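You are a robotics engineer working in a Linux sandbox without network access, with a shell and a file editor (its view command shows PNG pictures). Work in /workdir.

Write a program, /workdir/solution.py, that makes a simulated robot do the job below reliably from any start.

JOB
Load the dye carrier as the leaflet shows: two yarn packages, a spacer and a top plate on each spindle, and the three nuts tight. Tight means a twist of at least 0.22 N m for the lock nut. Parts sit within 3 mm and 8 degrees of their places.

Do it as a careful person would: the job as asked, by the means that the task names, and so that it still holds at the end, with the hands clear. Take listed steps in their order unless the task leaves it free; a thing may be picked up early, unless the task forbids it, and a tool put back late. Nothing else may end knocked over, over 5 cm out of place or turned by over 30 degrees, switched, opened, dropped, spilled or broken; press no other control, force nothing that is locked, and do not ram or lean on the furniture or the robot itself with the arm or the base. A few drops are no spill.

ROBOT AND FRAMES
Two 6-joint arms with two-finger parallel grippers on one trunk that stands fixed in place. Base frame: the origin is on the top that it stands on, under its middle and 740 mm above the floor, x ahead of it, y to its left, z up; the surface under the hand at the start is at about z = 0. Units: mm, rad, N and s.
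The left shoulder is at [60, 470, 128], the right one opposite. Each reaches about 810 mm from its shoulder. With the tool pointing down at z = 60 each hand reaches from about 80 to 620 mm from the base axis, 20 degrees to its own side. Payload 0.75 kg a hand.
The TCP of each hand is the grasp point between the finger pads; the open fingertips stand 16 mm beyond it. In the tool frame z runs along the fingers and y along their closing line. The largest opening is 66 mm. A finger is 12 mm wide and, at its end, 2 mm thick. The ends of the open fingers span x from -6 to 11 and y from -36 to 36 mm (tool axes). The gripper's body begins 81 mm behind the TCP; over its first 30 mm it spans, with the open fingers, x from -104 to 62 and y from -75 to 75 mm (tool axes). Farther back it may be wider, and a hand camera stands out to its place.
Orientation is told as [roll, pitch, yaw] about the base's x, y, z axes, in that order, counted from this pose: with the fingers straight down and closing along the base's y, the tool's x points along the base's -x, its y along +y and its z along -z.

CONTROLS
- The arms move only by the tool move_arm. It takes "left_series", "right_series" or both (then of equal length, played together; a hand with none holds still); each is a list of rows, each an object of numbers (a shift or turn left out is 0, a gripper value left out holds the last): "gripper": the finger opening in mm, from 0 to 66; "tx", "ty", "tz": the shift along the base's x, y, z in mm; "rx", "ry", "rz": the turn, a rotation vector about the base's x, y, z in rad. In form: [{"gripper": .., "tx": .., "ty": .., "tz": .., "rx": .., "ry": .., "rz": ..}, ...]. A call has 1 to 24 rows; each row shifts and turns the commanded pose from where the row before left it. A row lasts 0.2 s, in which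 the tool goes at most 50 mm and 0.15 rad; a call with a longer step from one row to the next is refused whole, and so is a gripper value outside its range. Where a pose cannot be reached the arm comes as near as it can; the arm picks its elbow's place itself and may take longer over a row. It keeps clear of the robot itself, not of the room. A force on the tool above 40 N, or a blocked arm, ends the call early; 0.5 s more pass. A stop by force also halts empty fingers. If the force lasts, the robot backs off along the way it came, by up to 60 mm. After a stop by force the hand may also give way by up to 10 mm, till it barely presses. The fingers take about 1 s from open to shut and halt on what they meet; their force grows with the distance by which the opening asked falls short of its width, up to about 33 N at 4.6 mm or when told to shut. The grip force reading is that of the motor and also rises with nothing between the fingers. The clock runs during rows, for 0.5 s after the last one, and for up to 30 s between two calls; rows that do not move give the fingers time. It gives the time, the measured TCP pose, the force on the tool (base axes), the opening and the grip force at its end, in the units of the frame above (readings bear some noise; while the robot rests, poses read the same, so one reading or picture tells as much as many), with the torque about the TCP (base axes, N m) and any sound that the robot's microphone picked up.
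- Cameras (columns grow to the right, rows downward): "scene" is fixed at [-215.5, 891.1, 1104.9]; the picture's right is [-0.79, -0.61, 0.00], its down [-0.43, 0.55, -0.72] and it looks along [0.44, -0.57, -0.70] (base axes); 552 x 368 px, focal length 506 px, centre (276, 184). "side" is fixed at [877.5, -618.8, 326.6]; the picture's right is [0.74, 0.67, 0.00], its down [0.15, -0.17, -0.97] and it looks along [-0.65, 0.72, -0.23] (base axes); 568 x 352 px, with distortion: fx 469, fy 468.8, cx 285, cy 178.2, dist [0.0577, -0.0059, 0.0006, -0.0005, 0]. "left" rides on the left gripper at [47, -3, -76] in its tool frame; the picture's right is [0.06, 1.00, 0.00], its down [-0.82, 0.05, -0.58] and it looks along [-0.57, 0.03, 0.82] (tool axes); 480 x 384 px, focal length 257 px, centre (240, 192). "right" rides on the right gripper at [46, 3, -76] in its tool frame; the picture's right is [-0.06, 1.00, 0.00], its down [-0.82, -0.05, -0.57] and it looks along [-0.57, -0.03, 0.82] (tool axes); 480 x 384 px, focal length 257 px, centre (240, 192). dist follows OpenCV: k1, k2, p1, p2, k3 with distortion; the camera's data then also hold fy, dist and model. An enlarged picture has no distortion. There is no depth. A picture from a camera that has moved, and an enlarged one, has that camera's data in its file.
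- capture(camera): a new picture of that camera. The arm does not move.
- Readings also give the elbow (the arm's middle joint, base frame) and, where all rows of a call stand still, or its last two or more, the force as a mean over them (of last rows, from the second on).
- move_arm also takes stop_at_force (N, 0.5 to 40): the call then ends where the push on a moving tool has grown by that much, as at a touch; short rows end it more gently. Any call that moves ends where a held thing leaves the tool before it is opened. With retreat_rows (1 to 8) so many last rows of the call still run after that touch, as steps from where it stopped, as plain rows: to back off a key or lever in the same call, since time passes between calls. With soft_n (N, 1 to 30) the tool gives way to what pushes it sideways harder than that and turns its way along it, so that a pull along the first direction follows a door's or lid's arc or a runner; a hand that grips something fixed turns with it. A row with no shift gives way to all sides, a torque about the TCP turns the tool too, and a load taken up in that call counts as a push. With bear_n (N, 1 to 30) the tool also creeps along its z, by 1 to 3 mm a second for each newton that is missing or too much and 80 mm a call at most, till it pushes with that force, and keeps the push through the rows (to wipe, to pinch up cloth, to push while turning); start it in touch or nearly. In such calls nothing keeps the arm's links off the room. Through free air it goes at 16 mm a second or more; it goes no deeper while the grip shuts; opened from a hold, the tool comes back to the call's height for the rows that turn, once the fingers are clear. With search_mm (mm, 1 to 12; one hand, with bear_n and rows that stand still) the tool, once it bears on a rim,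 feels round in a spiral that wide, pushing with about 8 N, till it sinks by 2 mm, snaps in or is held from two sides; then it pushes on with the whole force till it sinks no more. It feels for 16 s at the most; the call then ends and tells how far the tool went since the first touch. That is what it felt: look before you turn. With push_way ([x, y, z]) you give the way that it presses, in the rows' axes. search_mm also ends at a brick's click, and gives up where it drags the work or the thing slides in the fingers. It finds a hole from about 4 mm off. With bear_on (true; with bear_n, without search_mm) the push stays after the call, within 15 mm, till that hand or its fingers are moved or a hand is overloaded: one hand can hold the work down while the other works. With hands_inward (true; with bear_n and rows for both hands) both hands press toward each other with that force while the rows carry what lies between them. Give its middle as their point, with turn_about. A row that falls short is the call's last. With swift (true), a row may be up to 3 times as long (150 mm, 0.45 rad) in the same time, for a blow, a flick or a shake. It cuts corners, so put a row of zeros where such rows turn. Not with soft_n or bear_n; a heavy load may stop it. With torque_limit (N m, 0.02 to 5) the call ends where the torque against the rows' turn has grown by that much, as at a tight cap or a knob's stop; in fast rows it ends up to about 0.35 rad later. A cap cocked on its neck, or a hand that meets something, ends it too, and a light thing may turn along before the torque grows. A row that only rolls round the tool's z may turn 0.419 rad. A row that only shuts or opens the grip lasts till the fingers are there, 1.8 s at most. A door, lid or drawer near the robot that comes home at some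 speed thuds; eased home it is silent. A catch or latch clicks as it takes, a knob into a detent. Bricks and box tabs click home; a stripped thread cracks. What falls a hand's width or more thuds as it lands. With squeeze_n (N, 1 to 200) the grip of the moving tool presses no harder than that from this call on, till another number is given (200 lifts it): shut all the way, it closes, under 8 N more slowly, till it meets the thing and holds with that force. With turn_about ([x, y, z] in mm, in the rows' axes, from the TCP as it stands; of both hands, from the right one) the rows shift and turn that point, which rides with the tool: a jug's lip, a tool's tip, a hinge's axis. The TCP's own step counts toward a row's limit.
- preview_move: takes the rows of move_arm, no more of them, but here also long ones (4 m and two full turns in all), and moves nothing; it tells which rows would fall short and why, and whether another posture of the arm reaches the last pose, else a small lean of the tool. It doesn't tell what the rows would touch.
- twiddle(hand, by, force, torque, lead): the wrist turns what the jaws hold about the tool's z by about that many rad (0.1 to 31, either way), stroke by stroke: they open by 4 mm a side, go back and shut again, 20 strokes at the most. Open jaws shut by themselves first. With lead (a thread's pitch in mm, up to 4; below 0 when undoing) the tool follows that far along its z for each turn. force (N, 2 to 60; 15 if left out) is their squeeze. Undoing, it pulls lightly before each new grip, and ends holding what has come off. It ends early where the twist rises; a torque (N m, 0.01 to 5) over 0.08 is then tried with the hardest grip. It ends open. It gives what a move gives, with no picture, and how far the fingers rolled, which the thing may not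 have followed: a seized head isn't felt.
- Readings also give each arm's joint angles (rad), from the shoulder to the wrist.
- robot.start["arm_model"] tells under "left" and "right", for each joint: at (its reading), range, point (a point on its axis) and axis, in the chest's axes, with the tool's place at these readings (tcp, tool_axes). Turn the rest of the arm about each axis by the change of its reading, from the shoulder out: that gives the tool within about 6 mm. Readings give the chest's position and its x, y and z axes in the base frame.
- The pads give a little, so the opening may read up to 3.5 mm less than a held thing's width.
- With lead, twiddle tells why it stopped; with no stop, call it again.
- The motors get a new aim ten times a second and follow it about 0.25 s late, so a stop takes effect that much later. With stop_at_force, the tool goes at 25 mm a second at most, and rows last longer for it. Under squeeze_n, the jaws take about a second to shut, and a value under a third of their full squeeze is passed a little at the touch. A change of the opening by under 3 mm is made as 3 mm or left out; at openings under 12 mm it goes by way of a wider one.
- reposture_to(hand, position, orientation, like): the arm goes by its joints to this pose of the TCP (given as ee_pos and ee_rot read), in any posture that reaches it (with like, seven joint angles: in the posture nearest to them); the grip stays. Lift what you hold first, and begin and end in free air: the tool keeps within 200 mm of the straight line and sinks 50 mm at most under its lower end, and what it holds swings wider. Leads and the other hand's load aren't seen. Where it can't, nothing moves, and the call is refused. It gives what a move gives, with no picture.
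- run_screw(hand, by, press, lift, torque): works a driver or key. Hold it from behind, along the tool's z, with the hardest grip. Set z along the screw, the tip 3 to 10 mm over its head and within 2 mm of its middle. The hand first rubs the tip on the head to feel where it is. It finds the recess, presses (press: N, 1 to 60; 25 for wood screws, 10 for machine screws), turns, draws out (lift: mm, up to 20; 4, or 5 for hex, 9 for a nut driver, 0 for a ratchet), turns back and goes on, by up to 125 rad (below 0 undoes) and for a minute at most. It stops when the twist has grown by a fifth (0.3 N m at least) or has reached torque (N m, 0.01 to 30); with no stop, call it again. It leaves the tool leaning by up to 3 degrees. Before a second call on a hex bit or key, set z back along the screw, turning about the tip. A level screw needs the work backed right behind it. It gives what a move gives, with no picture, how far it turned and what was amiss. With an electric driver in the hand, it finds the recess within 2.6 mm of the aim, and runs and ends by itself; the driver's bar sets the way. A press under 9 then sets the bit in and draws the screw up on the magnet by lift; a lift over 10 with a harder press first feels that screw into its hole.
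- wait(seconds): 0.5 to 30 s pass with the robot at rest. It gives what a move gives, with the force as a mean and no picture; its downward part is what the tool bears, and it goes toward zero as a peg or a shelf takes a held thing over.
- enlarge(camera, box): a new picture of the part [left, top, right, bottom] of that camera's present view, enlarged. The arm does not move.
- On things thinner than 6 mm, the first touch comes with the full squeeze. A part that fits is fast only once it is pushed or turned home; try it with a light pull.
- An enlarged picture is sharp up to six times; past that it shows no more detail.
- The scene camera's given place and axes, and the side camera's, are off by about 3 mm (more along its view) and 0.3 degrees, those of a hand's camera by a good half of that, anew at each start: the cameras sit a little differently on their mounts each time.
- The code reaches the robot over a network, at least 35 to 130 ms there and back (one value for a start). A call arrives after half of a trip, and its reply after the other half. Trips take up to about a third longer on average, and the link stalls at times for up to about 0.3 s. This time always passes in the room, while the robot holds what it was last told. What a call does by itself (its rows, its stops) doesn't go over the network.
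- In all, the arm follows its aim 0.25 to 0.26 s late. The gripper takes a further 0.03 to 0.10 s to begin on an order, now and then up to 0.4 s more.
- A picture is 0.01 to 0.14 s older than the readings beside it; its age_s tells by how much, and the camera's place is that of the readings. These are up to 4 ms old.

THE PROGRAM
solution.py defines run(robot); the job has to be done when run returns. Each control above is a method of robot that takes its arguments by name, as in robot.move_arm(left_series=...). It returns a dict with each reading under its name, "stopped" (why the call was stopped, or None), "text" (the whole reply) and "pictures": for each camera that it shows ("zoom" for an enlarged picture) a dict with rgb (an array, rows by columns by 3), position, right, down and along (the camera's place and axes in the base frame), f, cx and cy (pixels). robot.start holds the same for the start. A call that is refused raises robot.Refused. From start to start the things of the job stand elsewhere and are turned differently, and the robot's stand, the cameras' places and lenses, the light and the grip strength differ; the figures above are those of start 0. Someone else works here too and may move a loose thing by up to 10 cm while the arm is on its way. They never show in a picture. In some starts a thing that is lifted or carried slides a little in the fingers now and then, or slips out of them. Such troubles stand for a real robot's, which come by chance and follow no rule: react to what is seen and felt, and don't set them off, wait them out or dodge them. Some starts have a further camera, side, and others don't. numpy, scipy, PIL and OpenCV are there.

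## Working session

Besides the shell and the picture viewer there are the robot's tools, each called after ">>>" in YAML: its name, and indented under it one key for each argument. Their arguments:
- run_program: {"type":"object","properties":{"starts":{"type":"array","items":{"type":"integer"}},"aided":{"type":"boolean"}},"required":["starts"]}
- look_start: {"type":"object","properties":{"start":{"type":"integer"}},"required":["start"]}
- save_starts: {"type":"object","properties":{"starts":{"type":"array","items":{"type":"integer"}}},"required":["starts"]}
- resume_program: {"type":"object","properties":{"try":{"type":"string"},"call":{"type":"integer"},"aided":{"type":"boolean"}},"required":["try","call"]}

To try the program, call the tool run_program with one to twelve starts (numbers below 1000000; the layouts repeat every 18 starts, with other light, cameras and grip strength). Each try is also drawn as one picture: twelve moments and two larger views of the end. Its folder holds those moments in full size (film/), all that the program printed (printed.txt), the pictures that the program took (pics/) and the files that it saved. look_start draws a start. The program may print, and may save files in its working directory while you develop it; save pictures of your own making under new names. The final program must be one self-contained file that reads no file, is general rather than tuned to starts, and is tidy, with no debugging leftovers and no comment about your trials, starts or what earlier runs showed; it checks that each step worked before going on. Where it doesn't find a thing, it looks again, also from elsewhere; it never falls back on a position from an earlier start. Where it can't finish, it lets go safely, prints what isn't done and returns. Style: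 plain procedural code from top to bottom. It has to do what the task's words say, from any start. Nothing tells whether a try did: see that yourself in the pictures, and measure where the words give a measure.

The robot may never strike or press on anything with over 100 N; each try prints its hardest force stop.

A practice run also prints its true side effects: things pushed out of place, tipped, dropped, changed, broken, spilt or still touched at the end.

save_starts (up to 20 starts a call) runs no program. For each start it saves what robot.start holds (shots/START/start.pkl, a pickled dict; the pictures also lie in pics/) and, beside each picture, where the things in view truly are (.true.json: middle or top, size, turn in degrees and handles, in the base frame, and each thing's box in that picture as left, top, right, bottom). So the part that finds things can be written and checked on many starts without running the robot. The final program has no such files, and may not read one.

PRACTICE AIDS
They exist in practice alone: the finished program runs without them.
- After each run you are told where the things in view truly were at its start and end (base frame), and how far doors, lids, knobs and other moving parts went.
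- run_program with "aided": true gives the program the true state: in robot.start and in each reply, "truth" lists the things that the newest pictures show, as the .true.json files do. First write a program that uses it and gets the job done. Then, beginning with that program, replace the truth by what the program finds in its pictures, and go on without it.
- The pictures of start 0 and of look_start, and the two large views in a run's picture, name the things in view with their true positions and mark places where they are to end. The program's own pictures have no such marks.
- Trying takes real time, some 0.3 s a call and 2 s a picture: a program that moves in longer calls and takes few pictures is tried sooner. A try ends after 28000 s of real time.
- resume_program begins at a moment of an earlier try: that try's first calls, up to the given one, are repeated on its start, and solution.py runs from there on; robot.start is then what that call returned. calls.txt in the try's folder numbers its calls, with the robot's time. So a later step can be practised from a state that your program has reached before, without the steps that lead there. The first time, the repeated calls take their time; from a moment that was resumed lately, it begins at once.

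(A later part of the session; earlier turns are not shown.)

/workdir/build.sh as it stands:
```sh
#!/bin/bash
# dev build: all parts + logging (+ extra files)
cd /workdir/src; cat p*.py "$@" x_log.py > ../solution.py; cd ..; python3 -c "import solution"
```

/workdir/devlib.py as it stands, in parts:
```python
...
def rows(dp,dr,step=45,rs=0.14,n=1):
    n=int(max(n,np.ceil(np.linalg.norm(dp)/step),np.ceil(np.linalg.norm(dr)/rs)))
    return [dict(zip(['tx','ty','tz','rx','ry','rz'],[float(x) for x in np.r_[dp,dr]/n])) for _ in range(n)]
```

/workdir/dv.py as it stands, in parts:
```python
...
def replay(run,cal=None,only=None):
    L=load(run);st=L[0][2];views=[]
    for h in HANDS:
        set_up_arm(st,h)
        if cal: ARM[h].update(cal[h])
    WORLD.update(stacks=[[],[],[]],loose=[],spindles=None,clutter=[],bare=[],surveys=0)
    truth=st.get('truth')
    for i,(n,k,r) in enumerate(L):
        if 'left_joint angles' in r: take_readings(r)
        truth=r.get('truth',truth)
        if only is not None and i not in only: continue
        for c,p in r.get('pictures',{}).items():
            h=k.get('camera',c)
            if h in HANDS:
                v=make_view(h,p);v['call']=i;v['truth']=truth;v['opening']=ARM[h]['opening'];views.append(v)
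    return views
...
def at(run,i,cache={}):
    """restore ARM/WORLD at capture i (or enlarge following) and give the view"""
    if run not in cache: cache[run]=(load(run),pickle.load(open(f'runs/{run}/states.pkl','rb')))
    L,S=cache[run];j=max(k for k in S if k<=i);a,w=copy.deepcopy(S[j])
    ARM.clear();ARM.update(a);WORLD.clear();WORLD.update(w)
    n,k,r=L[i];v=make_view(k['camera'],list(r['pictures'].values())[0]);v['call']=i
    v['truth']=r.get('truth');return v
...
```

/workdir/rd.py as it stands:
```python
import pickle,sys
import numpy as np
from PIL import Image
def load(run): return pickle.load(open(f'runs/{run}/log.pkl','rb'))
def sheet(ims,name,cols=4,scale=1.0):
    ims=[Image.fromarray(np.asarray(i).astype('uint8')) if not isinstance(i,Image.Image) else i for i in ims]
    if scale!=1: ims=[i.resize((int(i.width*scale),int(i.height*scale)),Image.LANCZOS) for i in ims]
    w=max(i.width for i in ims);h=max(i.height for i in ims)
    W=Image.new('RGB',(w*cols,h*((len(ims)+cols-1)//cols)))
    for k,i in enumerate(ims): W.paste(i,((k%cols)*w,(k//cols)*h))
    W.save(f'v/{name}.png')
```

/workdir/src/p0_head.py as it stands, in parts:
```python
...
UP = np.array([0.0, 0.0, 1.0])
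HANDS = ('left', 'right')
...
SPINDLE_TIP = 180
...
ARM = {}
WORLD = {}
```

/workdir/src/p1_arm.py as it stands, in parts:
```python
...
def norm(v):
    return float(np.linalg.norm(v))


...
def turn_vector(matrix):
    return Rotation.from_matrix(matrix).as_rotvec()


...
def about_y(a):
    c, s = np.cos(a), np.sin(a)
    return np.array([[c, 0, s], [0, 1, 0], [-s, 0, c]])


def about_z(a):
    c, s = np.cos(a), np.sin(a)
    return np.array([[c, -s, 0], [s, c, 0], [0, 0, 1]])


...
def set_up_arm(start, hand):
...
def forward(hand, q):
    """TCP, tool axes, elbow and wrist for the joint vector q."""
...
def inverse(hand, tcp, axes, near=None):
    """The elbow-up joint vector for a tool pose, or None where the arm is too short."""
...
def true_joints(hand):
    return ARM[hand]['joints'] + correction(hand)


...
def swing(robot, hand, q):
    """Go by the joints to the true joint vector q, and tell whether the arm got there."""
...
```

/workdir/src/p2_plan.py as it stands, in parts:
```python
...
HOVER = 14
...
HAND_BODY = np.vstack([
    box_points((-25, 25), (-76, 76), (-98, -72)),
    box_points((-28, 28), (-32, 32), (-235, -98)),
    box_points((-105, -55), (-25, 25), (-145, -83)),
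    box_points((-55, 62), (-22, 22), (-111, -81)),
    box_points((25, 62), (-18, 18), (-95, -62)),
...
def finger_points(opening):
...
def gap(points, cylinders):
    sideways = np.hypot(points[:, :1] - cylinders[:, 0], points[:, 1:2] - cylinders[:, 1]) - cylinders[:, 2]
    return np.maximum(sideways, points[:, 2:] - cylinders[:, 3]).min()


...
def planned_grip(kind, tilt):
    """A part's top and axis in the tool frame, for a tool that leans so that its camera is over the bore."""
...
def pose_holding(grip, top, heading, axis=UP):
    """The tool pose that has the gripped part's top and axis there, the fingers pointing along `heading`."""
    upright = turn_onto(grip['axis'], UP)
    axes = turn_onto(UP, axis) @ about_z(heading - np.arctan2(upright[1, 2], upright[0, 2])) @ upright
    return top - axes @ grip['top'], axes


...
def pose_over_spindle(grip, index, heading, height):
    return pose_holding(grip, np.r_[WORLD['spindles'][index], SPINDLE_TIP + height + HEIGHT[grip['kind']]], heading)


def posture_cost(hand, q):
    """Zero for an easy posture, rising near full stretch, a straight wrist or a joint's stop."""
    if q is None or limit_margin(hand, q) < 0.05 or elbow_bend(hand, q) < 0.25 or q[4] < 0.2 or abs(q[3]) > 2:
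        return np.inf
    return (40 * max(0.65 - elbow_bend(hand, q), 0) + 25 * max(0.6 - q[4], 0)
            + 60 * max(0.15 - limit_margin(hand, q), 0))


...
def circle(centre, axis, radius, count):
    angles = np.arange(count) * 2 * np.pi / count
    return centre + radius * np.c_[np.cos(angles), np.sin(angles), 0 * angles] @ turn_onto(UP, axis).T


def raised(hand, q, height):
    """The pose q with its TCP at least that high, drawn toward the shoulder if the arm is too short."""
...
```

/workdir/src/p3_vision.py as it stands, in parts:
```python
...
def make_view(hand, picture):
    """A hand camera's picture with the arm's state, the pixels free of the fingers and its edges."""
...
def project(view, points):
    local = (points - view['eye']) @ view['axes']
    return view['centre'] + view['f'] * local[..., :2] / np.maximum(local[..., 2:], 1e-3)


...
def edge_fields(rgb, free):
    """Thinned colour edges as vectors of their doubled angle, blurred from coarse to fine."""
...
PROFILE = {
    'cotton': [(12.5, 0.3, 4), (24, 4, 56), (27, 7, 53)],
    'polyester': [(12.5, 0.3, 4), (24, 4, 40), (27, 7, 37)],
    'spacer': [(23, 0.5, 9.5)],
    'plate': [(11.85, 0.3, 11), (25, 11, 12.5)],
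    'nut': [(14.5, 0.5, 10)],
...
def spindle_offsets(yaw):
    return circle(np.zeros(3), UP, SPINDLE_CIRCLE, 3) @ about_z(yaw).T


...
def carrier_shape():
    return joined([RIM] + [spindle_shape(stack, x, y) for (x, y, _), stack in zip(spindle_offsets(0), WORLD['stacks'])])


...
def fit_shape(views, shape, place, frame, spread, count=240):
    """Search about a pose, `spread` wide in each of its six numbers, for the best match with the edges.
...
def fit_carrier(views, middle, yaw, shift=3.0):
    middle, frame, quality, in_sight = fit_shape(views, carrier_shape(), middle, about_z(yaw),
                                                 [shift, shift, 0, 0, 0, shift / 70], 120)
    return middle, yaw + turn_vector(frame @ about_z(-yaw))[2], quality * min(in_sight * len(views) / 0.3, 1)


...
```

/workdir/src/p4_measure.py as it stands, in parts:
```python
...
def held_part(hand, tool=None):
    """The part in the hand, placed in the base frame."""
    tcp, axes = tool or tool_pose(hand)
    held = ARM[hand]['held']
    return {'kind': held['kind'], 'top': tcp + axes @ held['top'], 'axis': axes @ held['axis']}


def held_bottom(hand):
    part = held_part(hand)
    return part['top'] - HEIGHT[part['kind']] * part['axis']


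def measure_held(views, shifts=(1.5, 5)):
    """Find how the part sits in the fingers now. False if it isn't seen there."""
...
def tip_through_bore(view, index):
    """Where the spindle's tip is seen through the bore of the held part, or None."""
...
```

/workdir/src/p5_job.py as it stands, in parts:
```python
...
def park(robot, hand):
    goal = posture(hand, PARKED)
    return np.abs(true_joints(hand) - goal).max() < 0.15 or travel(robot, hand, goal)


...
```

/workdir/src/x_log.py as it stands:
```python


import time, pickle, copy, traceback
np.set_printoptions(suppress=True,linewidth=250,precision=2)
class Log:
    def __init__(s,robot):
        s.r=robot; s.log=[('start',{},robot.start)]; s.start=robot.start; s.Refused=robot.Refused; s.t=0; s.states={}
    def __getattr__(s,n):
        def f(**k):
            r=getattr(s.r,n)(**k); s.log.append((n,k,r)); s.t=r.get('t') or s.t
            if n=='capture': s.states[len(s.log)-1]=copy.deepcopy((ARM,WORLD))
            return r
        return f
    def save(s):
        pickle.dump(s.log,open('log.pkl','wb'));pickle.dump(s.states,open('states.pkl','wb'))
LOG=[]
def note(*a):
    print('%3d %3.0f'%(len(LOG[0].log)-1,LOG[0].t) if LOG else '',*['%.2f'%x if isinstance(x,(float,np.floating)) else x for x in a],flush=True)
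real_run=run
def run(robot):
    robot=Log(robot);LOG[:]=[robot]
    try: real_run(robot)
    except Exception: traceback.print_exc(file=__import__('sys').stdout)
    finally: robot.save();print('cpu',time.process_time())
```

```bash
cd /workdir; python3 - <<'E'
from dv import *
R='014_start18'
L=load(R)
np.set_printoptions(precision=3)
for i in (389,390,400,401):
    n,k,r=L[i];print(i,np.array(k['position']),np.array(k['like']),'\n   ',r['right_ee_pos'],r['right_joint angles'])
v=at(R,399)
h='right';a=ARM[h]
print(a['lag'],a['offsets'])
for hd in (1.25,0.45):
    g=inverse(h,*pose_over_spindle(a['held'],2,hd,HOVER));print(g,forward(h,g)[0])
    for z in (230,270,310): print('  ',raised(h,g,z),forward(h,raised(h,g,z))[0])
v=at(R,273);h='left';a=ARM[h]
g=inverse(h,*pose_over_spindle(a['held'],2,-0.92,HOVER));print(g,forward(h,g)[0],a['offsets'])
for z in (230,270,310): print('  ',raised(h,g,z),forward(h,raised(h,g,z))[0])
print(true_joints(h))
E
```

```text
389 [ 321.545 -270.442  245.357] [ 0.672  0.257  0.     1.273 -0.04   2.164 -0.237] 
    [326.1, -266.4, 232.5] [0.675, 0.298, 0.0, 1.267, -0.042, 2.161, -0.243]
390 [ 322.749 -264.816   99.946] [ 0.679  0.388  0.     1.586 -0.027  1.759 -0.196] 
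    [324.2, -265.0, 100.1] [0.677, 0.394, 0.0, 1.576, -0.028, 1.768, -0.197]
400 [ 317.01  -285.499  274.848] [ 0.683  0.166  0.     1.279 -0.115  2.164 -0.258] 
    [319.5, -282.8, 259.2] [0.682, 0.202, 0.0, 1.293, -0.112, 2.161, -0.255]
401 [305.082 -22.386 207.698] [ 1.226  0.229  0.     1.455 -0.472  1.057 -2.09 ] 
    [317.9, -28.5, 188.3] [1.203, 0.269, 0.0, 1.454, -0.487, 1.073, -2.096]
[[0.003 0.    0.003]
 [0.017 0.    0.02 ]
 [0.008 0.    0.01 ]
 [0.002 0.    0.003]
 [0.    0.    0.004]
 [0.001 0.    0.003]] [ 0.027  0.008 -0.008 -0.058 -0.021 -0.009]
[1.036 0.215 1.431 0.128 0.985 2.884] [306.494 -12.849 213.026]
   [1.036 0.212 1.379 0.124 1.04  2.892] [306.494 -12.849 230.   ]
   [1.036 0.219 1.235 0.116 1.176 2.911] [306.494 -12.849 270.   ]
   [1.036 0.25  1.056 0.11  1.324 2.928] [306.494 -12.849 310.   ]
[ 1.218  0.295  1.316 -0.388  1.166 -2.285] [303.276 -10.021 213.026]
   [ 1.218  0.294  1.261 -0.379  1.218 -2.308] [303.276 -10.021 230.   ]
   [ 1.218  0.307  1.107 -0.364  1.349 -2.361] [303.276 -10.021 270.   ]
   [ 1.218  0.35   0.905 -0.356  1.498 -2.418] [303.276 -10.021 310.   ]
[-1.131  0.274  1.234  0.116  1.122  2.908] [307.198  -5.566 246.682] [-0.021  0.     0.003  0.051 -0.018  0.007]
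   [-1.131  0.274  1.234  0.116  1.122  2.908] [307.198  -5.566 246.682]
   [-1.131  0.283  1.142  0.112  1.204  2.918] [307.198  -5.566 270.   ]
   [-1.131  0.322  0.948  0.107  1.359  2.936] [307.198  -5.566 310.   ]
[-1.21   0.106  1.884  0.049  1.664  0.091]
```

```bash
cd /workdir; cat > src/x_zone.py <<'E'

def run(robot):
    WORLD.update(stacks=[[], [], []], loose=[], clutter=[], bare=[], spindles=None, surveys=0)
    for hand in HANDS:
        set_up_arm(robot.start, hand)
    for hand in HANDS: park(robot, hand)
    rnd=np.random.default_rng(1);out=[]
    for n in range(240):
        hand=HANDS[n%3>0];side=np.sign(ARM[hand]['shoulder'][1])
        def draw():
            while 1:
                if n%2: p=np.array([rnd.uniform(90,330),side*rnd.uniform(100,520),rnd.uniform(10,300)])
                else: p=np.array([rnd.uniform(90,330),side*rnd.uniform(-150,200),rnd.uniform(10,330)])
                t=rnd.uniform(0,.75);axes=about_z(rnd.uniform(0,6.3))@about_y(np.pi-t)@about_z(rnd.choice([np.pi,np.pi,rnd.uniform(0,6.3)]))
                axes=pose_holding(planned_grip('nut',t+.01),p,rnd.uniform(0,6.3))[1]
                if rnd.random()<.25: axes=axes@about_z(rnd.uniform(0,6.3))
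                q=inverse(hand,p,axes)
                if posture_cost(hand,q)<np.inf: return q
        q=ARM[hand]['command'].copy();qs=[];used=0
        while len(qs)<24:
            g=draw();k=max(int(np.abs(g-q).max()/.55)+1,3)
            qs+=list(np.linspace(q,g,k+1)[1:]);q=g
        qs=qs[:24];rows=[];a=forward(hand,ARM[hand]['command']);tot=0
        for q in qs:
            b=forward(hand,q);sp=turn_vector(b[1]@a[1].T);tot+=norm(sp)
            if tot>12:break
            rows.append(dict(zip(('tx','ty','tz','rx','ry','rz'),np.r_[b[0]-a[0],sp].tolist())));a=b
        try:
            r=robot.preview_move(**{hand+'_series':rows})
            out.append((hand,qs[:len(rows)],r['text']))
            if n<4: print(r['text'])
        except robot.Refused as e: print(e)
    pickle.dump(out,open('zone.pkl','wb'))
    for q in ([1.036,.25,1.056,.11,1.324,2.928],[1.036,.25,1.056,.11,1.124,2.928],[1.036,.25,1.056,.11,1.324,2.928],[1.036,.25,1.056,.11,1.6,2.928],[1.036,.25,1.056,.11,1.1,3.03]):
        print(q,swing(robot,'right',np.array(q)))
E
./build.sh x_zone.py
```

```text
(no output)
```

>>> run_program:
  starts: [18]
  aided: true

```text
start 18: the program ran to its end; ended at 25 s after 247 calls; force stops 0; side effects: none; picture: runs/015_start18/film.png
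truly, at the start (base frame, mm): dye carrier middle [330.0, 46.0, 90.0], turned -82.0 degrees; cotton package middle [359.0, 390.0, 35.0], turned -17.0 degrees; spacer middle [339.0, -132.0, 10.0], turned -89.0 degrees; polyester package middle [275.0, 379.0, 27.0], turned -87.0 degrees; top plate middle [421.0, -131.0, 12.0], turned -89.0 degrees; cotton package middle [187.0, 334.0, 32.0], turned 99.0 degrees; spacer middle [340.0, -212.0, 10.0], turned -89.0 degrees; polyester package middle [399.0, 302.0, 27.0], turned -87.0 degrees; top plate middle [422.0, -211.0, 12.0], turned -89.0 degrees; cotton package middle [403.0, 219.0, 35.0], turned -87.0 degrees; spacer middle [297.0, -295.0, 10.0], turned -120.0 degrees; polyester package middle [244.0, 241.0, 27.0], turned -84.0 degrees; top plate middle [422.0, -291.0, 12.0], turned -89.0 degrees; lock nut middle [248.0, -229.0, 13.0], turned -41.0 degrees; lock nut middle [192.0, -143.0, 8.0], turned 43.0 degrees; lock nut middle [172.0, -284.0, 8.0], turned 53.0 degrees
truly, at the end (base frame, mm): dye carrier middle [330.0, 46.0, 90.0], turned -82.0 degrees; cotton package middle [359.0, 390.0, 35.0], turned -17.0 degrees; spacer middle [339.0, -132.0, 10.0], turned -89.0 degrees; polyester package middle [275.0, 379.0, 27.0], turned -87.0 degrees; top plate middle [421.0, -131.0, 12.0], turned -89.0 degrees; cotton package middle [187.0, 334.0, 32.0], turned 99.0 degrees; spacer middle [340.0, -212.0, 10.0], turned -89.0 degrees; polyester package middle [399.0, 302.0, 27.0], turned -87.0 degrees; top plate middle [422.0, -211.0, 12.0], turned -89.0 degrees; cotton package middle [403.0, 219.0, 35.0], turned -87.0 degrees; spacer middle [297.0, -295.0, 10.0], turned -120.0 degrees; polyester package middle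 [244.0, 241.0, 27.0], turned -84.0 degrees; top plate middle [422.0, -291.0, 12.0], turned -89.0 degrees; lock nut middle [248.0, -229.0, 13.0], turned -41.0 degrees; lock nut middle [192.0, -143.0, 8.0], turned 43.0 degrees; lock nut middle [172.0, -284.0, 8.0], turned 53.0 degrees
  0   0 travel left 1 119.59
  1   2 travel right 1 117.96
left hand would fall short: row 8, 9, 10, 11, 12, 13, 14, 15 (row 8: the arm would meet the robot's body; short by 29.0 mm and 0.506 rad; another posture of the arm reaches the last pose)
right hand would fall short: row 11, 12, 13, 14, 15 (row 11: the arm would meet the robot's body; short by 6.0 mm and 0.175 rad; another posture of the arm reaches the last pose)
right hand would fall short: row 13, 14, 15, 16 (row 13: the arm would meet the robot's body; short by 42.0 mm and 0.122 rad; another posture of the arm reaches the last pose)
left hand would fall short: row 4 (row 4: the arm would meet the robot's body; short by 5.0 mm and 0.035 rad; another posture of the arm reaches the last pose)
[1.036, 0.25, 1.056, 0.11, 1.324, 2.928] True
[1.036, 0.25, 1.056, 0.11, 1.124, 2.928] True
[1.036, 0.25, 1.056, 0.11, 1.324, 2.928] True
[1.036, 0.25, 1.056, 0.11, 1.6, 2.928] True
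[1.036, 0.25, 1.056, 0.11, 1.1, 3.03] True
cpu 4.374723193
```

```bash
cd /workdir; cat > t_zone.py <<'E'
from dv import *
import re
from collections import Counter
Z=pickle.load(open('runs/015_start18/zone.pkl','rb'));st=load('015_start18')[0][2]
for h in HANDS: set_up_arm(st,h)
D=[];C=Counter()
for h,qs,t in Z:
    m=re.search(r'short: row ([\d, ]+) \(row (\d+): ([^;]*); short by ([\d.]+) mm and ([\d.]+)',t)
    if not m:
        C[t[:40]]+=1;D+=[(h,q,0,0,0) for q in qs];continue
    bad=[int(x) for x in m[1].split(',')];C[m[3]]+=1
    D+=[(h,q,0,0,0) for i,q in enumerate(qs) if i+1 not in bad]
    if 'body' in m[3]: D.append((h,qs[bad[0]-1],1,float(m[4]),float(m[5])))
if __name__=='__main__':
  print(C,len(D))
  im=np.zeros((1000,1400,3),np.uint8)
  for lab in (0,1):
    for h,q,b,mm,rad in D:
      if b!=lab: continue
      t,ax,e,w=forward(h,q);c=(255,60,60) if b else (90,160,90)
      cv2.circle(im,(int(700-w[1]),int(450-w[0])),3 if b else 1,c,-1)
      cv2.circle(im,(int(300+np.hypot(*(w-ARM[h]['shoulder'])[:2])-200),int(1050-w[2])),3 if b else 1,c,-1)
      cv2.circle(im,(int(1050+q[5]*100),int(950-q[4]*200)),3 if b else 1,c,-1)
  sheet([im],'s',1,.85)
E
python3 t_zone.py
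```

```text
Counter({"the arm would meet the robot's body": 178, 'every row is in reach': 62}) 4276
```

View /workdir/v/s.png

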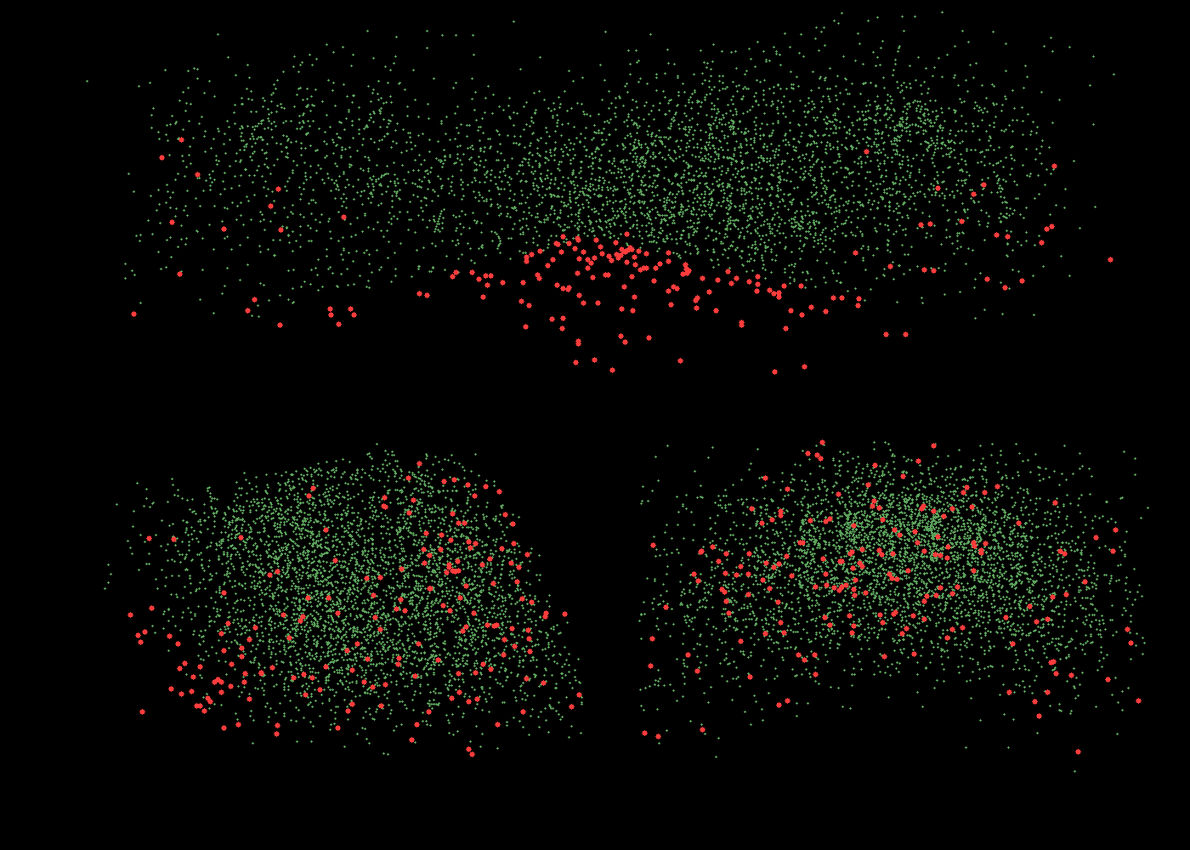

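```bash
cd /workdir; cat > t_zone2.py <<'E'
from t_zone import *
F=[(forward(h,q),b,mm,rad,h,q) for h,q,b,mm,rad in D]
im=np.zeros((1100,1500,3),np.uint8)
def P(x,y,b,s=1): cv2.circle(im,(int(x),int(y)),3 if b else 1,(255,60,60) if b else (90,160,90),-1)
for lab in (0,1):
  for (t,ax,e,w),b,mm,rad,h,q in F:
    if b!=lab or (b and mm>25): continue
    s=np.sign(ARM[h]['shoulder'][1])
    for k,z in enumerate((0,100,200)):
        p=w+z*ax[:,2]
        P(k*500+330-0.6*s*p[1]*1,330-p[0]*.8,b)
        if abs(w[1])<110: P(k*500+p[0],800-p[2]*.7,b)
        if s*w[1]>250: P(k*500+np.hypot(*(p-ARM[h]['shoulder'])[:2]),1100-p[2]*.6,b)
sheet([im],'s',1,.85)
E
python3 t_zone2.py
```

```text
(no output)
```

View /workdir/v/s.png

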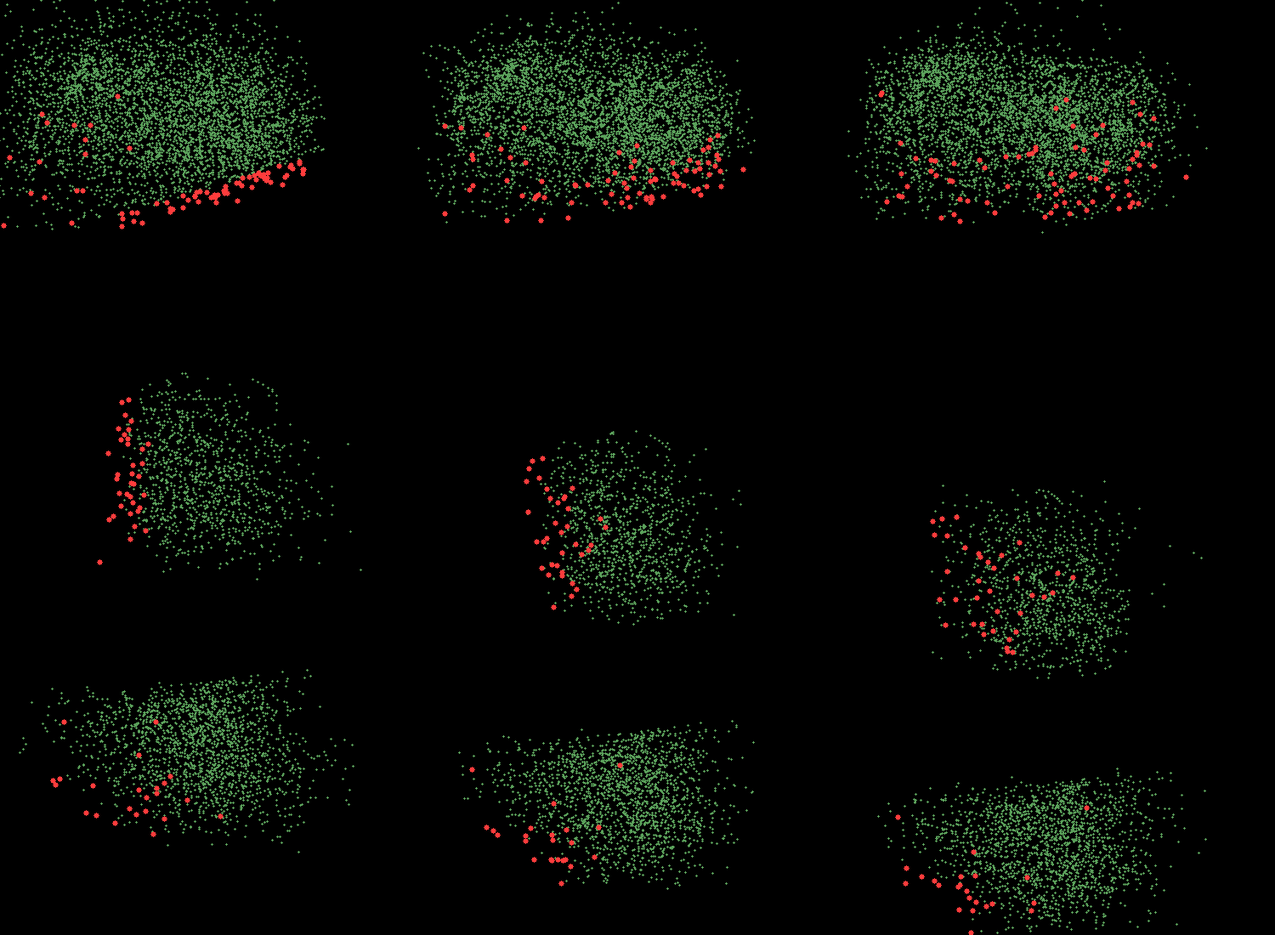

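```bash
cd /workdir; cat > t_zone2.py <<'E'
from t_zone import *
F=[(forward(h,q),b,mm,rad,h,q) for h,q,b,mm,rad in D]
W=lambda h,q:-np.sign(ARM[h]['shoulder'][1])*q[0]
g=sorted(W(h,q) for f,b,mm,rad,h,q in F if not b);print(np.round(g[-25:],3))
print(np.round(sorted(W(h,q) for f,b,mm,rad,h,q in F if b and mm<10),3))
def own(h,q,f):
    t,ax,e,w=f;sh=ARM[h]['shoulder']
    P=np.vstack([HAND_BODY,finger_points(66)])@ax.T+t
    d=np.hypot(*(P-sh)[:,:2].T)
    return gap(P,np.array([[*sh[:2],0,170]])),gap(P,np.array([[*sh[:2],0,20]])),min(np.linalg.norm(P-p,axis=1).min() for p in np.linspace(sh,e,10)),np.hypot(*P[:,:2].T).min()
for f,b,mm,rad,h,q in F:
    if b and W(h,q)<1.335: print(h[0],q,mm,rad,f[0].round(),np.round(own(h,q,f)))
G=np.array([own(h,q,f) for f,b,mm,rad,h,q in F if not b]);print(np.sort(G,axis=0)[:12].T.round())
E
python3 t_zone2.py
```

```text
[1.34 1.34 1.34 1.34 1.34 1.34 1.34 1.34 1.34 1.34 1.34 1.34 1.34 1.34 1.34 1.34 1.34 1.34 1.34 1.34 1.34 1.34 1.34 1.35 1.35]
[-1.29 -0.27 -0.02  0.01  0.13  0.38  0.54  0.62  1.34  1.34  1.34  1.34  1.34  1.35  1.35  1.35  1.35  1.35  1.35  1.36  1.36  1.36  1.36  1.36  1.37  1.37  1.38]
l [ 0.27 -1.04  2.69 -0.26  1.51  1.04] 8.0 0.035 [138. 437. 114.] [ 19.  82.  41. 398.]
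r [-0.23 -1.13  2.65  0.11  1.76  0.7 ] 39.0 0.175 [  91. -455.  130.] [  1.  93.   4. 411.]
r [ 0.61 -0.51  2.69  0.03  1.    0.64] 24.0 0.017 [ 176. -383.   48.] [ 88.  88.  89. 344.]
l [-1.19 -1.06  2.74 -0.04  1.27 -1.98] 22.0 0.436 [ 91. 371.  98.] [ 14.  68.  29. 332.]
r [ 0.15 -0.25  2.75  0.4   0.9   0.26] 36.0 0.768 [ 171. -392.    8.] [ 73.  73.  89. 382.]
l [ 0.07 -0.03  2.55 -0.42  1.26 -0.31] 27.0 0.209 [185. 402.  36.] [ 90.  90. 100. 414.]
r [ 0.62 -0.08  2.38 -0.02  1.48  0.57] 5.0 0.017 [ 177. -391.   72.] [116. 116. 123. 342.]
r [ 0.07 -0.48  2.59  0.05  1.6   0.08] 21.0 0.157 [ 124. -455.  101.] [ 45.  64.  59. 405.]
l [-0.27 -0.6   2.78 -0.    1.35 -0.01] 80.0 0.14 [107. 456.  52.] [ 15.  49.  16. 393.]
r [ 0.78 -0.74  2.84  0.46  0.86  1.89] 13.0 0.07 [ 116. -319.   57.] [ 59.  70.  59. 306.]
l [-0.91 -0.29  2.45 -0.24  1.52 -0.36] 10.0 0.035 [ 97. 346.  98.] [ 93.  94.  93. 276.]
r [-0.02 -0.65  2.82 -0.14  0.44 -2.91] 9.0 0.017 [ 276. -487.   63.] [ 51.  77.  52. 454.]
r [ 0.29 -0.64  2.69 -0.03  1.12 -0.79] 39.0 0.489 [ 186. -439.   66.] [ 66.  78.  66. 393.]
r [ 0.85 -0.82  2.67 -0.12  1.21 -1.35] 10.0 0.017 [ 160. -391.   95.] [ 42.  81.  54. 306.]
l [ 1.3  -0.98  2.31 -0.3   2.07 -0.88] 9.0 0.279 [116. 477. 231.] [ 44. 194.  65. 442.]
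r [ 1.01 -0.48  2.75 -0.1   1.49 -0.13] 80.0 0.436 [  92. -455.   66.] [ 13.  30.  24. 318.]
r [-0.35 -0.32  2.51  0.23  1.39  0.18] 26.0 0.122 [ 192. -471.   81.] [ 95. 100.  99. 475.]
r [ 0.38 -0.21  2.69 -0.22  0.89 -0.1 ] 8.0 0.052 [ 201. -450.    5.] [ 91.  91.  97. 400.]
l [ 0.21 -0.5   2.8   0.12  0.78  2.1 ] 52.0 0.436 [197. 517.  21.] [ 69.  72.  70. 433.]
r [-0.5  -0.43  2.79  0.34  1.05  0.7 ] 72.0 0.489 [ 172. -465.   28.] [ 39.  52.  42. 458.]
r [-0.5  -0.86  2.98  0.26  0.78 -0.9 ] 79.0 1.012 [ 180. -494.   22.] [ 30.  46.  38. 444.]
l [-1.08 -1.    2.59  0.32  1.85  0.83] 39.0 0.192 [122. 481. 153.] [  3. 116.  26. 339.]
l [-0.54 -0.41  2.64  0.11  1.14  0.01] 5.0 0.035 [179. 421.  49.] [ 79.  98.  80. 368.]
r [ 0.54 -0.45  2.75 -0.56  1.05  2.77] 32.0 0.419 [ 214. -485.   49.] [ 66.  77.  67. 382.]
l [-0.01 -0.47  2.51 -0.11  1.76 -0.16] 6.0 0.035 [123. 448. 130.] [ 44.  94.  45. 409.]
r [-1.02 -0.47  2.67  0.19  1.34 -1.52] 37.0 0.122 [ 137. -524.   66.] [ 39.  56.  39. 498.]
l [-0.7  -0.5   2.67 -0.07  1.13 -0.51] 30.0 0.052 [148. 380.  54.] [ 77.  82.  78. 329.]
l [-0.53 -0.28  2.6  -0.48  1.28 -0.62] 12.0 0.175 [119. 334.  64.] [ 79.  88.  79. 308.]
r [-0.14 -0.75  2.75  0.05  1.18 -2.66] 45.0 0.489 [ 166. -475.   65.] [ 31.  72.  40. 409.]
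r [ 0.13 -1.08  2.72  0.04  1.33  2.27] 6.0 0.105 [ 157. -449.  107.] [ 31.  75.  42. 403.]
l [ 0.19 -0.32  2.5  -0.35  1.5  -0.48] 30.0 0.017 [182. 424.  98.] [ 77.  88.  80. 436.]
r [-0.49 -0.73  2.72  0.17  1.11  1.83] 35.0 0.541 [ 187. -505.   73.] [ 46.  75.  50. 463.]
r [ 1.05 -0.36  2.59 -0.02  1.37 -0.04] 42.0 0.209 [ 113. -385.   68.] [ 71.  91.  75. 284.]
r [-0.47 -0.48  2.79  0.75  0.62  1.67] 14.0 0.209 [ 273. -490.   48.] [ 84.  87.  84. 483.]
[[10. 19. 26. 26. 28. 29. 31. 32. 32. 34. 34. 35.]
 [74. 75. 78. 83. 87. 89. 89. 90. 91. 94. 96. 97.]
 [32. 39. 47. 50. 51. 51. 51. 53. 54. 55. 55. 57.]
 [57. 58. 59. 62. 63. 65. 66. 68. 70. 70. 70. 71.]]
```

```bash
cd /workdir; cat > t_zone3.py <<'E'
from t_zone import *
W=lambda h,q:-np.sign(ARM[h]['shoulder'][1])*q[0]
def own(h,q,top):
    t,ax,e,w=forward(h,q);P=np.linspace(t,w,11)-ARM[h]['shoulder']
    return np.hypot(np.hypot(*P[:,:2].T),np.maximum(P[:,2]-top,0)).min()
for top in (-30,0,30):
    print(top,np.round(sorted(own(h,q,top) for h,q,b,mm,rad in D if b and W(h,q)<1.335)[-14:]),np.round(sorted(own(h,q,top) for h,q,b,mm,rad in D if not b)[:14]))
E
python3 t_zone3.py
cat > t_car.py <<'E'
from dv import *
R='014_start18';L=load(R)
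def masked(view):
    part=held_part(view['hand'],view['tool']);k=part['kind']
    rim=np.vstack([circle(part['top']-d*part['axis'],part['axis'],r+1,24) for r,*ds in PROFILE[k] for d in ds])
    free=cv2.fillConvexPoly(view['free'].copy(),cv2.convexHull(project(view,rim).astype(np.int32)),0)
    return dict(view,free=free,edges=edge_fields(view['rgb'],free))
out=[]
for i,(n,k,r) in enumerate(L):
    if n!='enlarge' or i%2!=int(sys.argv[1]): continue
    v=at(R,i-1);h=v['hand'];z=make_view(h,r['pictures']['zoom'])
    measure_held([v]);measure_held([v,z],(.6,));kind=ARM[h]['held']['kind']
    idx=int(np.argmin(np.linalg.norm(WORLD['spindles']-held_bottom(h)[:2],axis=1)))
    tip=tip_through_bore(z,idx)
    m=masked(v);mid,yaw=WORLD['carrier'];t0=time.time()
    a=fit_carrier([m],mid,yaw,4);t1=time.time()-t0
    pa=(a[0]+spindle_offsets(a[1]))[idx]+SPINDLE_TIP*UP
    pl,fr,q,sh=fit_shape([m],carrier_shape(),a[0],about_z(a[1]),[1,1,2,.005,.005,.01],160)
    pb=pl+fr@(spindle_offsets(0)[idx]+SPINDLE_TIP*UP)
    print(i,kind,idx,'q %.2f %.2f sh %.2f'%(a[2],q,sh),None if tip is None else (pa-tip,pb-tip),'miss',(pb-held_bottom(h)),'%.1f'%t1)
E
export OMP_NUM_THREADS=1 OPENBLAS_NUM_THREADS=1; python3 t_car.py 0 > /tmp/a0 & python3 t_car.py 1 > /tmp/a1; wait; sort -n /tmp/a0 /tmp/a1 | sed 's/array//g'
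```

```text
-30 [130. 132. 136. 138. 139. 141. 142. 143. 145. 145. 146. 149. 167. 171.] [ 79.  88.  96.  99. 100. 101. 105. 106. 106. 108. 111. 111. 112. 114.]
0 [129. 129. 130. 132. 136. 137. 141. 142. 143. 144. 145. 149. 152. 160.] [64. 65. 75. 76. 77. 88. 89. 92. 92. 94. 96. 98. 99. 99.]
30 [129. 129. 130. 132. 135. 136. 137. 141. 142. 143. 143. 145. 149. 149.] [48. 55. 56. 62. 65. 70. 73. 77. 78. 78. 81. 83. 86. 87.]
53 cotton 0 q 0.39 0.41 sh 0.35 (([-0.68,  0.19, -0.14]), ([-1.37, -2.27, -3.16])) miss [-1.94 -2.22 -7.25] 0.1
73 cotton 1 q 0.45 0.45 sh 0.67 (([ 0.35, -0.25, -0.87]), ([ 0.33,  0.12, -0.28])) miss [-0.22  1.38 -3.25] 0.1
76 cotton 1 q 0.43 0.44 sh 0.67 (([ 0.43, -0.28,  0.5 ]), ([0.24, 0.05, 1.26])) miss [ 1.96  1.   -4.68] 0.1
79 cotton 1 q 0.44 0.44 sh 0.67 (([ 0.53, -0.19, -0.47]), ([0.46, 0.14, 0.32])) miss [ 0.64  0.01 -5.09] 0.1
100 cotton 2 q 0.45 0.46 sh 0.39 None miss [-1.11 -0.15 -0.73] 0.2
125 cotton 2 q 0.44 0.45 sh 0.36 None miss [ 1.03 -1.07  0.63] 0.2
150 cotton 2 q 0.43 0.43 sh 0.35 None miss [-1.09  0.78 -2.09] 0.2
175 cotton 2 q 0.44 0.44 sh 0.36 None miss [-1.66 -0.95 -0.86] 0.2
200 cotton 2 q 0.44 0.45 sh 0.34 None miss [ 1.   -1.56 -0.35] 0.2
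278 cotton 2 q 0.46 0.47 sh 0.53 (([ 0.22,  0.4 , -0.1 ]), ([ 0.17, -0.24,  0.98])) miss [ 0.73 -0.67  3.51] 0.2
300 spacer 0 q 0.44 0.45 sh 0.34 (([ 0.04, -1.42,  1.19]), ([ 0.52, -0.28,  3.42])) miss [-1.3   0.11  1.59] 0.3
303 spacer 0 q 0.45 0.47 sh 0.36 (([-0.  , -1.72,  0.76]), ([ 1.18, -1.71, -0.82])) miss [ 1.14 -0.18 -3.33] 0.2
306 spacer 0 q 0.42 0.44 sh 0.37 (([ 0.87, -2.96,  1.29]), ([ 1.38, -2.63,  0.68])) miss [ 0.79 -4.3  -9.06] 0.2
309 spacer 0 q 0.42 0.45 sh 0.37 (([-0.04, -1.57,  1.57]), ([ 0.78, -1.44,  0.41])) miss [  1.74  -0.76 -12.33] 0.2
312 spacer 0 q 0.44 0.47 sh 0.37 (([ 0.09, -1.9 ,  0.69]), ([ 1.15, -1.57, -0.34])) miss [ 1.22 -0.28 -2.61] 0.2
315 spacer 0 q 0.42 0.44 sh 0.37 (([ 0.06, -1.72, -0.04]), ([ 1.13, -1.29, -0.7 ])) miss [ 2.16 -0.96 -8.88] 0.2
318 spacer 0 q 0.43 0.46 sh 0.36 (([ 0.  , -1.71,  0.67]), ([ 1.49, -1.65, -0.51])) miss [ 0.2  -0.09 -1.18] 0.2
343 spacer 0 q 0.45 0.45 sh 0.40 (([-0.58, -1.22,  2.29]), ([ 0.19, -1.06,  2.5 ])) miss [-0.92  2.15  1.42] 0.2
346 spacer 0 q 0.45 0.45 sh 0.38 (([-1.09, -0.21,  1.46]), ([-0.69,  0.27,  1.68])) miss [  0.36  -0.76 -12.52] 0.2
349 spacer 0 q 0.45 0.46 sh 0.37 (([-1.59,  0.37,  0.74]), ([-1.65,  0.9 ,  0.31])) miss [-1.49  1.82 -6.65] 0.2
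352 spacer 0 q 0.43 0.44 sh 0.37 (([-3.09,  2.43,  1.19]), ([-3.39,  3.14,  0.74])) miss [-2.77  3.44 -4.79] 0.2
373 spacer 1 q 0.40 0.43 sh 0.29 (([ 2.43,  2.97, -0.16]), ([ 3.39,  3.01, -1.33])) miss [ 6.61  4.49 -6.82] 0.2
376 spacer 1 q 0.42 0.45 sh 0.29 (([ 0.71, -0.21,  0.58]), ([-0.09,  0.05,  1.51])) miss [ 1.42 -1.45 -6.9 ] 0.2
379 spacer 1 q 0.43 0.45 sh 0.30 (([ 0.23, -0.34,  0.77]), ([-0.4 , -0.13,  1.93])) miss [-0.99 -1.01 -5.32] 0.2
382 spacer 1 q 0.43 0.47 sh 0.28 (([ 0.34, -0.3 ,  0.34]), ([-0.35, -0.13,  1.16])) miss [-0.11 -0.24 -4.13] 0.2
404 spacer 2 q 0.43 0.47 sh 0.47 (([-0.27,  0.59,  1.39]), ([ 0.3 , -0.78,  3.36])) miss [-4.99 -3.72 -6.23] 0.3
407 spacer 2 q 0.43 0.48 sh 0.47 (([-0.23,  0.58,  1.99]), ([-0.57, -0.58,  3.64])) miss [ 4.   -2.82 -6.77] 0.2
410 spacer 2 q 0.43 0.47 sh 0.48 (([-0.15,  0.61,  1.1 ]), ([ 0.  , -0.36,  2.68])) miss [  1.14  -2.67 -10.46] 0.3
413 spacer 2 q 0.44 0.49 sh 0.47 (([-0.11,  0.95,  0.4 ]), ([ 0.05, -0.26,  2.15])) miss [ 3.45 -2.49 -4.28] 0.2
416 spacer 2 q 0.42 0.48 sh 0.47 (([ 0.38,  0.74, -0.08]), ([ 0.08, -0.06,  1.61])) miss [ 2.34 -0.36 -5.88] 0.3
419 spacer 2 q 0.46 0.50 sh 0.47 (([-0.18,  0.79,  0.3 ]), ([-0.32, -0.17,  1.59])) miss [ 0.48 -0.54 -3.83] 0.3
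441 polyester 0 q 0.47 0.48 sh 0.33 (([-0.39,  0.22, -2.18]), ([ 0.03, -0.31, -2.15])) miss [-0.56 -1.92 -8.19] 0.3
444 polyester 0 q 0.48 0.49 sh 0.35 (([-0.11,  1.07, -0.14]), ([0.27, 0.06, 0.63])) miss [ 1.6   0.72 -2.91] 0.3
447 polyester 0 q 0.49 0.49 sh 0.34 (([-0.2 ,  0.1 , -0.58]), ([ 0.41, -0.33, -0.62])) miss [ 0.37 -0.55 -5.73] 0.3
469 polyester 1 q 0.40 0.43 sh 0.64 (([ 0.87, -0.04, -0.39]), ([1.04, 0.94, 1.04])) miss [-0.2   1.   -2.58] 0.3
472 polyester 1 q 0.39 0.43 sh 0.63 (([ 0.43, -0.68, -1.73]), ([ 0.96,  0.71, -0.03])) miss [ 0.58  1.28 -3.46] 0.3
493 polyester 2 q 0.44 0.45 sh 0.33 (([0.07, 0.07, 0.54]), ([-0.29, -0.23,  1.82])) miss [-2.7  -0.38 -5.01] 0.4
496 polyester 2 q 0.44 0.47 sh 0.32 (([-0.1 ,  0.27,  0.66]), ([-0.49, -0.23,  2.05])) miss [-2.16  0.42 -0.49] 0.4
499 polyester 2 q 0.45 0.47 sh 0.31 (([0.4 , 0.05, 2.28]), ([-0.43, -0.26,  3.31])) miss [2.27 0.73 0.05] 0.3
502 polyester 2 q 0.46 0.48 sh 0.33 (([0.29, 0.01, 1.33]), ([-0.35, -0.36,  2.62])) miss [-2.06 -1.43 -0.09] 0.4
505 polyester 2 q 0.46 0.49 sh 0.33 (([0.13, 0.1 , 0.83]), ([-0.33, -0.32,  2.1 ])) miss [-2.03 -0.82 -1.79] 0.4
508 polyester 2 q 0.46 0.49 sh 0.32 (([-0.1 ,  0.13, -0.08]), ([-0.92, -0.07,  1.17])) miss [-0.58 -0.19 -4.04] 0.3
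530 plate 0 q 0.38 0.51 sh 0.24 (([  4.39, -10.89,   0.58]), ([ 5.26, -9.96,  1.07])) miss [ 6.85 -8.52 -0.47] 0.4
533 plate 0 q 0.41 0.52 sh 0.24 (([ 2.74, -8.33,  1.29]), ([ 3.27, -7.58,  1.75])) miss [ 5.15 -7.72 -3.56] 0.4
536 plate 0 q 0.39 0.52 sh 0.22 (([ 1.91, -7.19, -1.06]), ([ 2.21, -7.04, -0.94])) miss [ 0.76 -5.75 -7.16] 0.4
539 plate 0 q 0.37 0.50 sh 0.22 (([ 3.81, -9.94,  0.68]), ([ 4.32, -9.64,  1.01])) miss [ 2.54 -8.49 -4.12] 0.4
542 plate 0 q 0.42 0.49 sh 0.27 (([ 1.88, -6.17,  0.32]), ([ 1.86, -5.66, -0.44])) miss [ 2.22 -5.7  -5.58] 0.4
564 plate 1 q 0.32 0.47 sh 0.21 (([5.64, 7.24, 1.63]), ([5.96, 6.88, 0.92])) miss [ 9.03  6.68 -7.01] 0.4
567 plate 1 q 0.32 0.49 sh 0.20 (([ 5.57,  6.82, -0.05]), ([ 5.76,  6.6 , -0.62])) miss [ 4.77  7.44 -2.08] 0.5
570 plate 1 q 0.29 0.45 sh 0.20 (([4.98, 6.28, 0.79]), ([ 5.98,  6.2 , -0.56])) miss [ 6.98  7.82 -6.82] 0.5
573 plate 1 q 0.25 0.46 sh 0.17 (([4.81, 6.24, 1.87]), ([5.6 , 6.39, 0.75])) miss [ 6.21  5.64 -8.38] 0.4
576 plate 1 q 0.30 0.47 sh 0.19 (([4.89, 6.  , 0.03]), ([ 5.28,  5.71, -0.77])) miss [ 5.89  5.59 -8.44] 0.4
597 plate 2 q 0.49 0.52 sh 0.51 (([ 0.97,  1.63, -1.1 ]), ([0.44, 1.64, 0.46])) miss [0.74 2.56 1.  ] 0.5
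600 plate 2 q 0.50 0.53 sh 0.56 (([0.87, 0.33, 0.95]), ([0.1 , 0.16, 2.6 ])) miss [ 0.59  1.32 -5.53] 0.5
603 plate 2 q 0.50 0.53 sh 0.53 (([0.82, 0.23, 0.74]), ([0.37, 0.16, 2.38])) miss [-1.03  0.99 -1.55] 0.5
606 plate 2 q 0.50 0.53 sh 0.55 (([0.95, 0.32, 1.06]), ([0.24, 0.07, 2.8 ])) miss [-0.35  0.31 -4.09] 0.5
626 nut 0 q 0.51 0.55 sh 0.33 None miss [0.4  1.73 4.34] 0.5
651 nut 0 q 0.53 0.56 sh 0.35 (([-1.29, -0.24,  1.06]), ([-0.22,  0.05,  3.61])) miss [ 0.53  1.63 -3.66] 0.5
654 nut 0 q 0.52 0.57 sh 0.35 (([-1.33, -0.33,  1.26]), ([0.19, 0.03, 4.58])) miss [-0.44 -0.6  -3.24] 0.5
694 nut 1 q 0.52 0.53 sh 0.35 None miss [-0.44  0.51 -2.1 ] 0.5
719 nut 1 q 0.50 0.50 sh 0.40 None miss [-0.79 -1.47  0.62] 0.6
744 nut 1 q 0.50 0.51 sh 0.42 None miss [-3.35  6.59 -5.58] 0.5
769 nut 1 q 0.33 0.54 sh 0.24 (([-0.03, -1.34,  1.54]), ([ 0.28, -0.79,  1.97])) miss [-0.79  0.27 -4.81] 0.8
772 nut 1 q 0.33 0.53 sh 0.20 (([-0.24, -0.8 ,  0.4 ]), ([ 0.04, -0.18,  2.14])) miss [ 1.16 -0.14 -3.27] 0.5
775 nut 1 q 0.34 0.52 sh 0.20 (([ 0.04, -1.11,  0.96]), ([-0.02, -0.64,  1.  ])) miss [-1.16  0.7  -5.04] 0.5
778 nut 1 q 0.35 0.53 sh 0.21 (([-0.07, -1.21,  1.51]), ([ 0.14, -0.53,  2.74])) miss [-0.94 -0.81 -4.54] 0.5
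781 nut 1 q 0.34 0.52 sh 0.21 (([-0.19, -1.24,  1.55]), ([-0.04, -0.71,  3.8 ])) miss [-0.59 -0.6  -3.77] 0.5
809 nut 2 q 0.50 0.50 sh 0.55 None miss [ 1.11  0.59 -1.17] 0.6
834 nut 2 q 0.45 0.48 sh 0.62 None miss [ 0.02  2.97 -4.68] 0.6
859 nut 2 q 0.45 0.52 sh 0.64 (([ 1.2 , -0.34,  1.15]), ([ 0.04, -0.9 ,  3.23])) miss [0.37 0.36 3.74] 0.6
862 nut 2 q 0.46 0.51 sh 0.62 (([ 1.2 , -0.15,  1.41]), ([ 0.08, -0.83,  3.43])) miss [0.48 1.23 0.56] 0.6
865 nut 2 q 0.47 0.50 sh 0.66 (([ 1.17, -0.1 ,  1.2 ]), ([ 0.  , -0.64,  2.89])) miss [ 0.2   0.63 -5.37] 0.6
868 nut 2 q 0.49 0.51 sh 0.66 (([0.99, 0.18, 0.45]), ([ 0.16, -0.17,  1.57])) miss [ 1.23 -0.46 -6.36] 0.5
871 nut 2 q 0.47 0.50 sh 0.66 (([1.05, 0.12, 0.6 ]), ([ 0.21, -0.32,  1.86])) miss [ 0.62 -0.14 -5.35] 0.6
```

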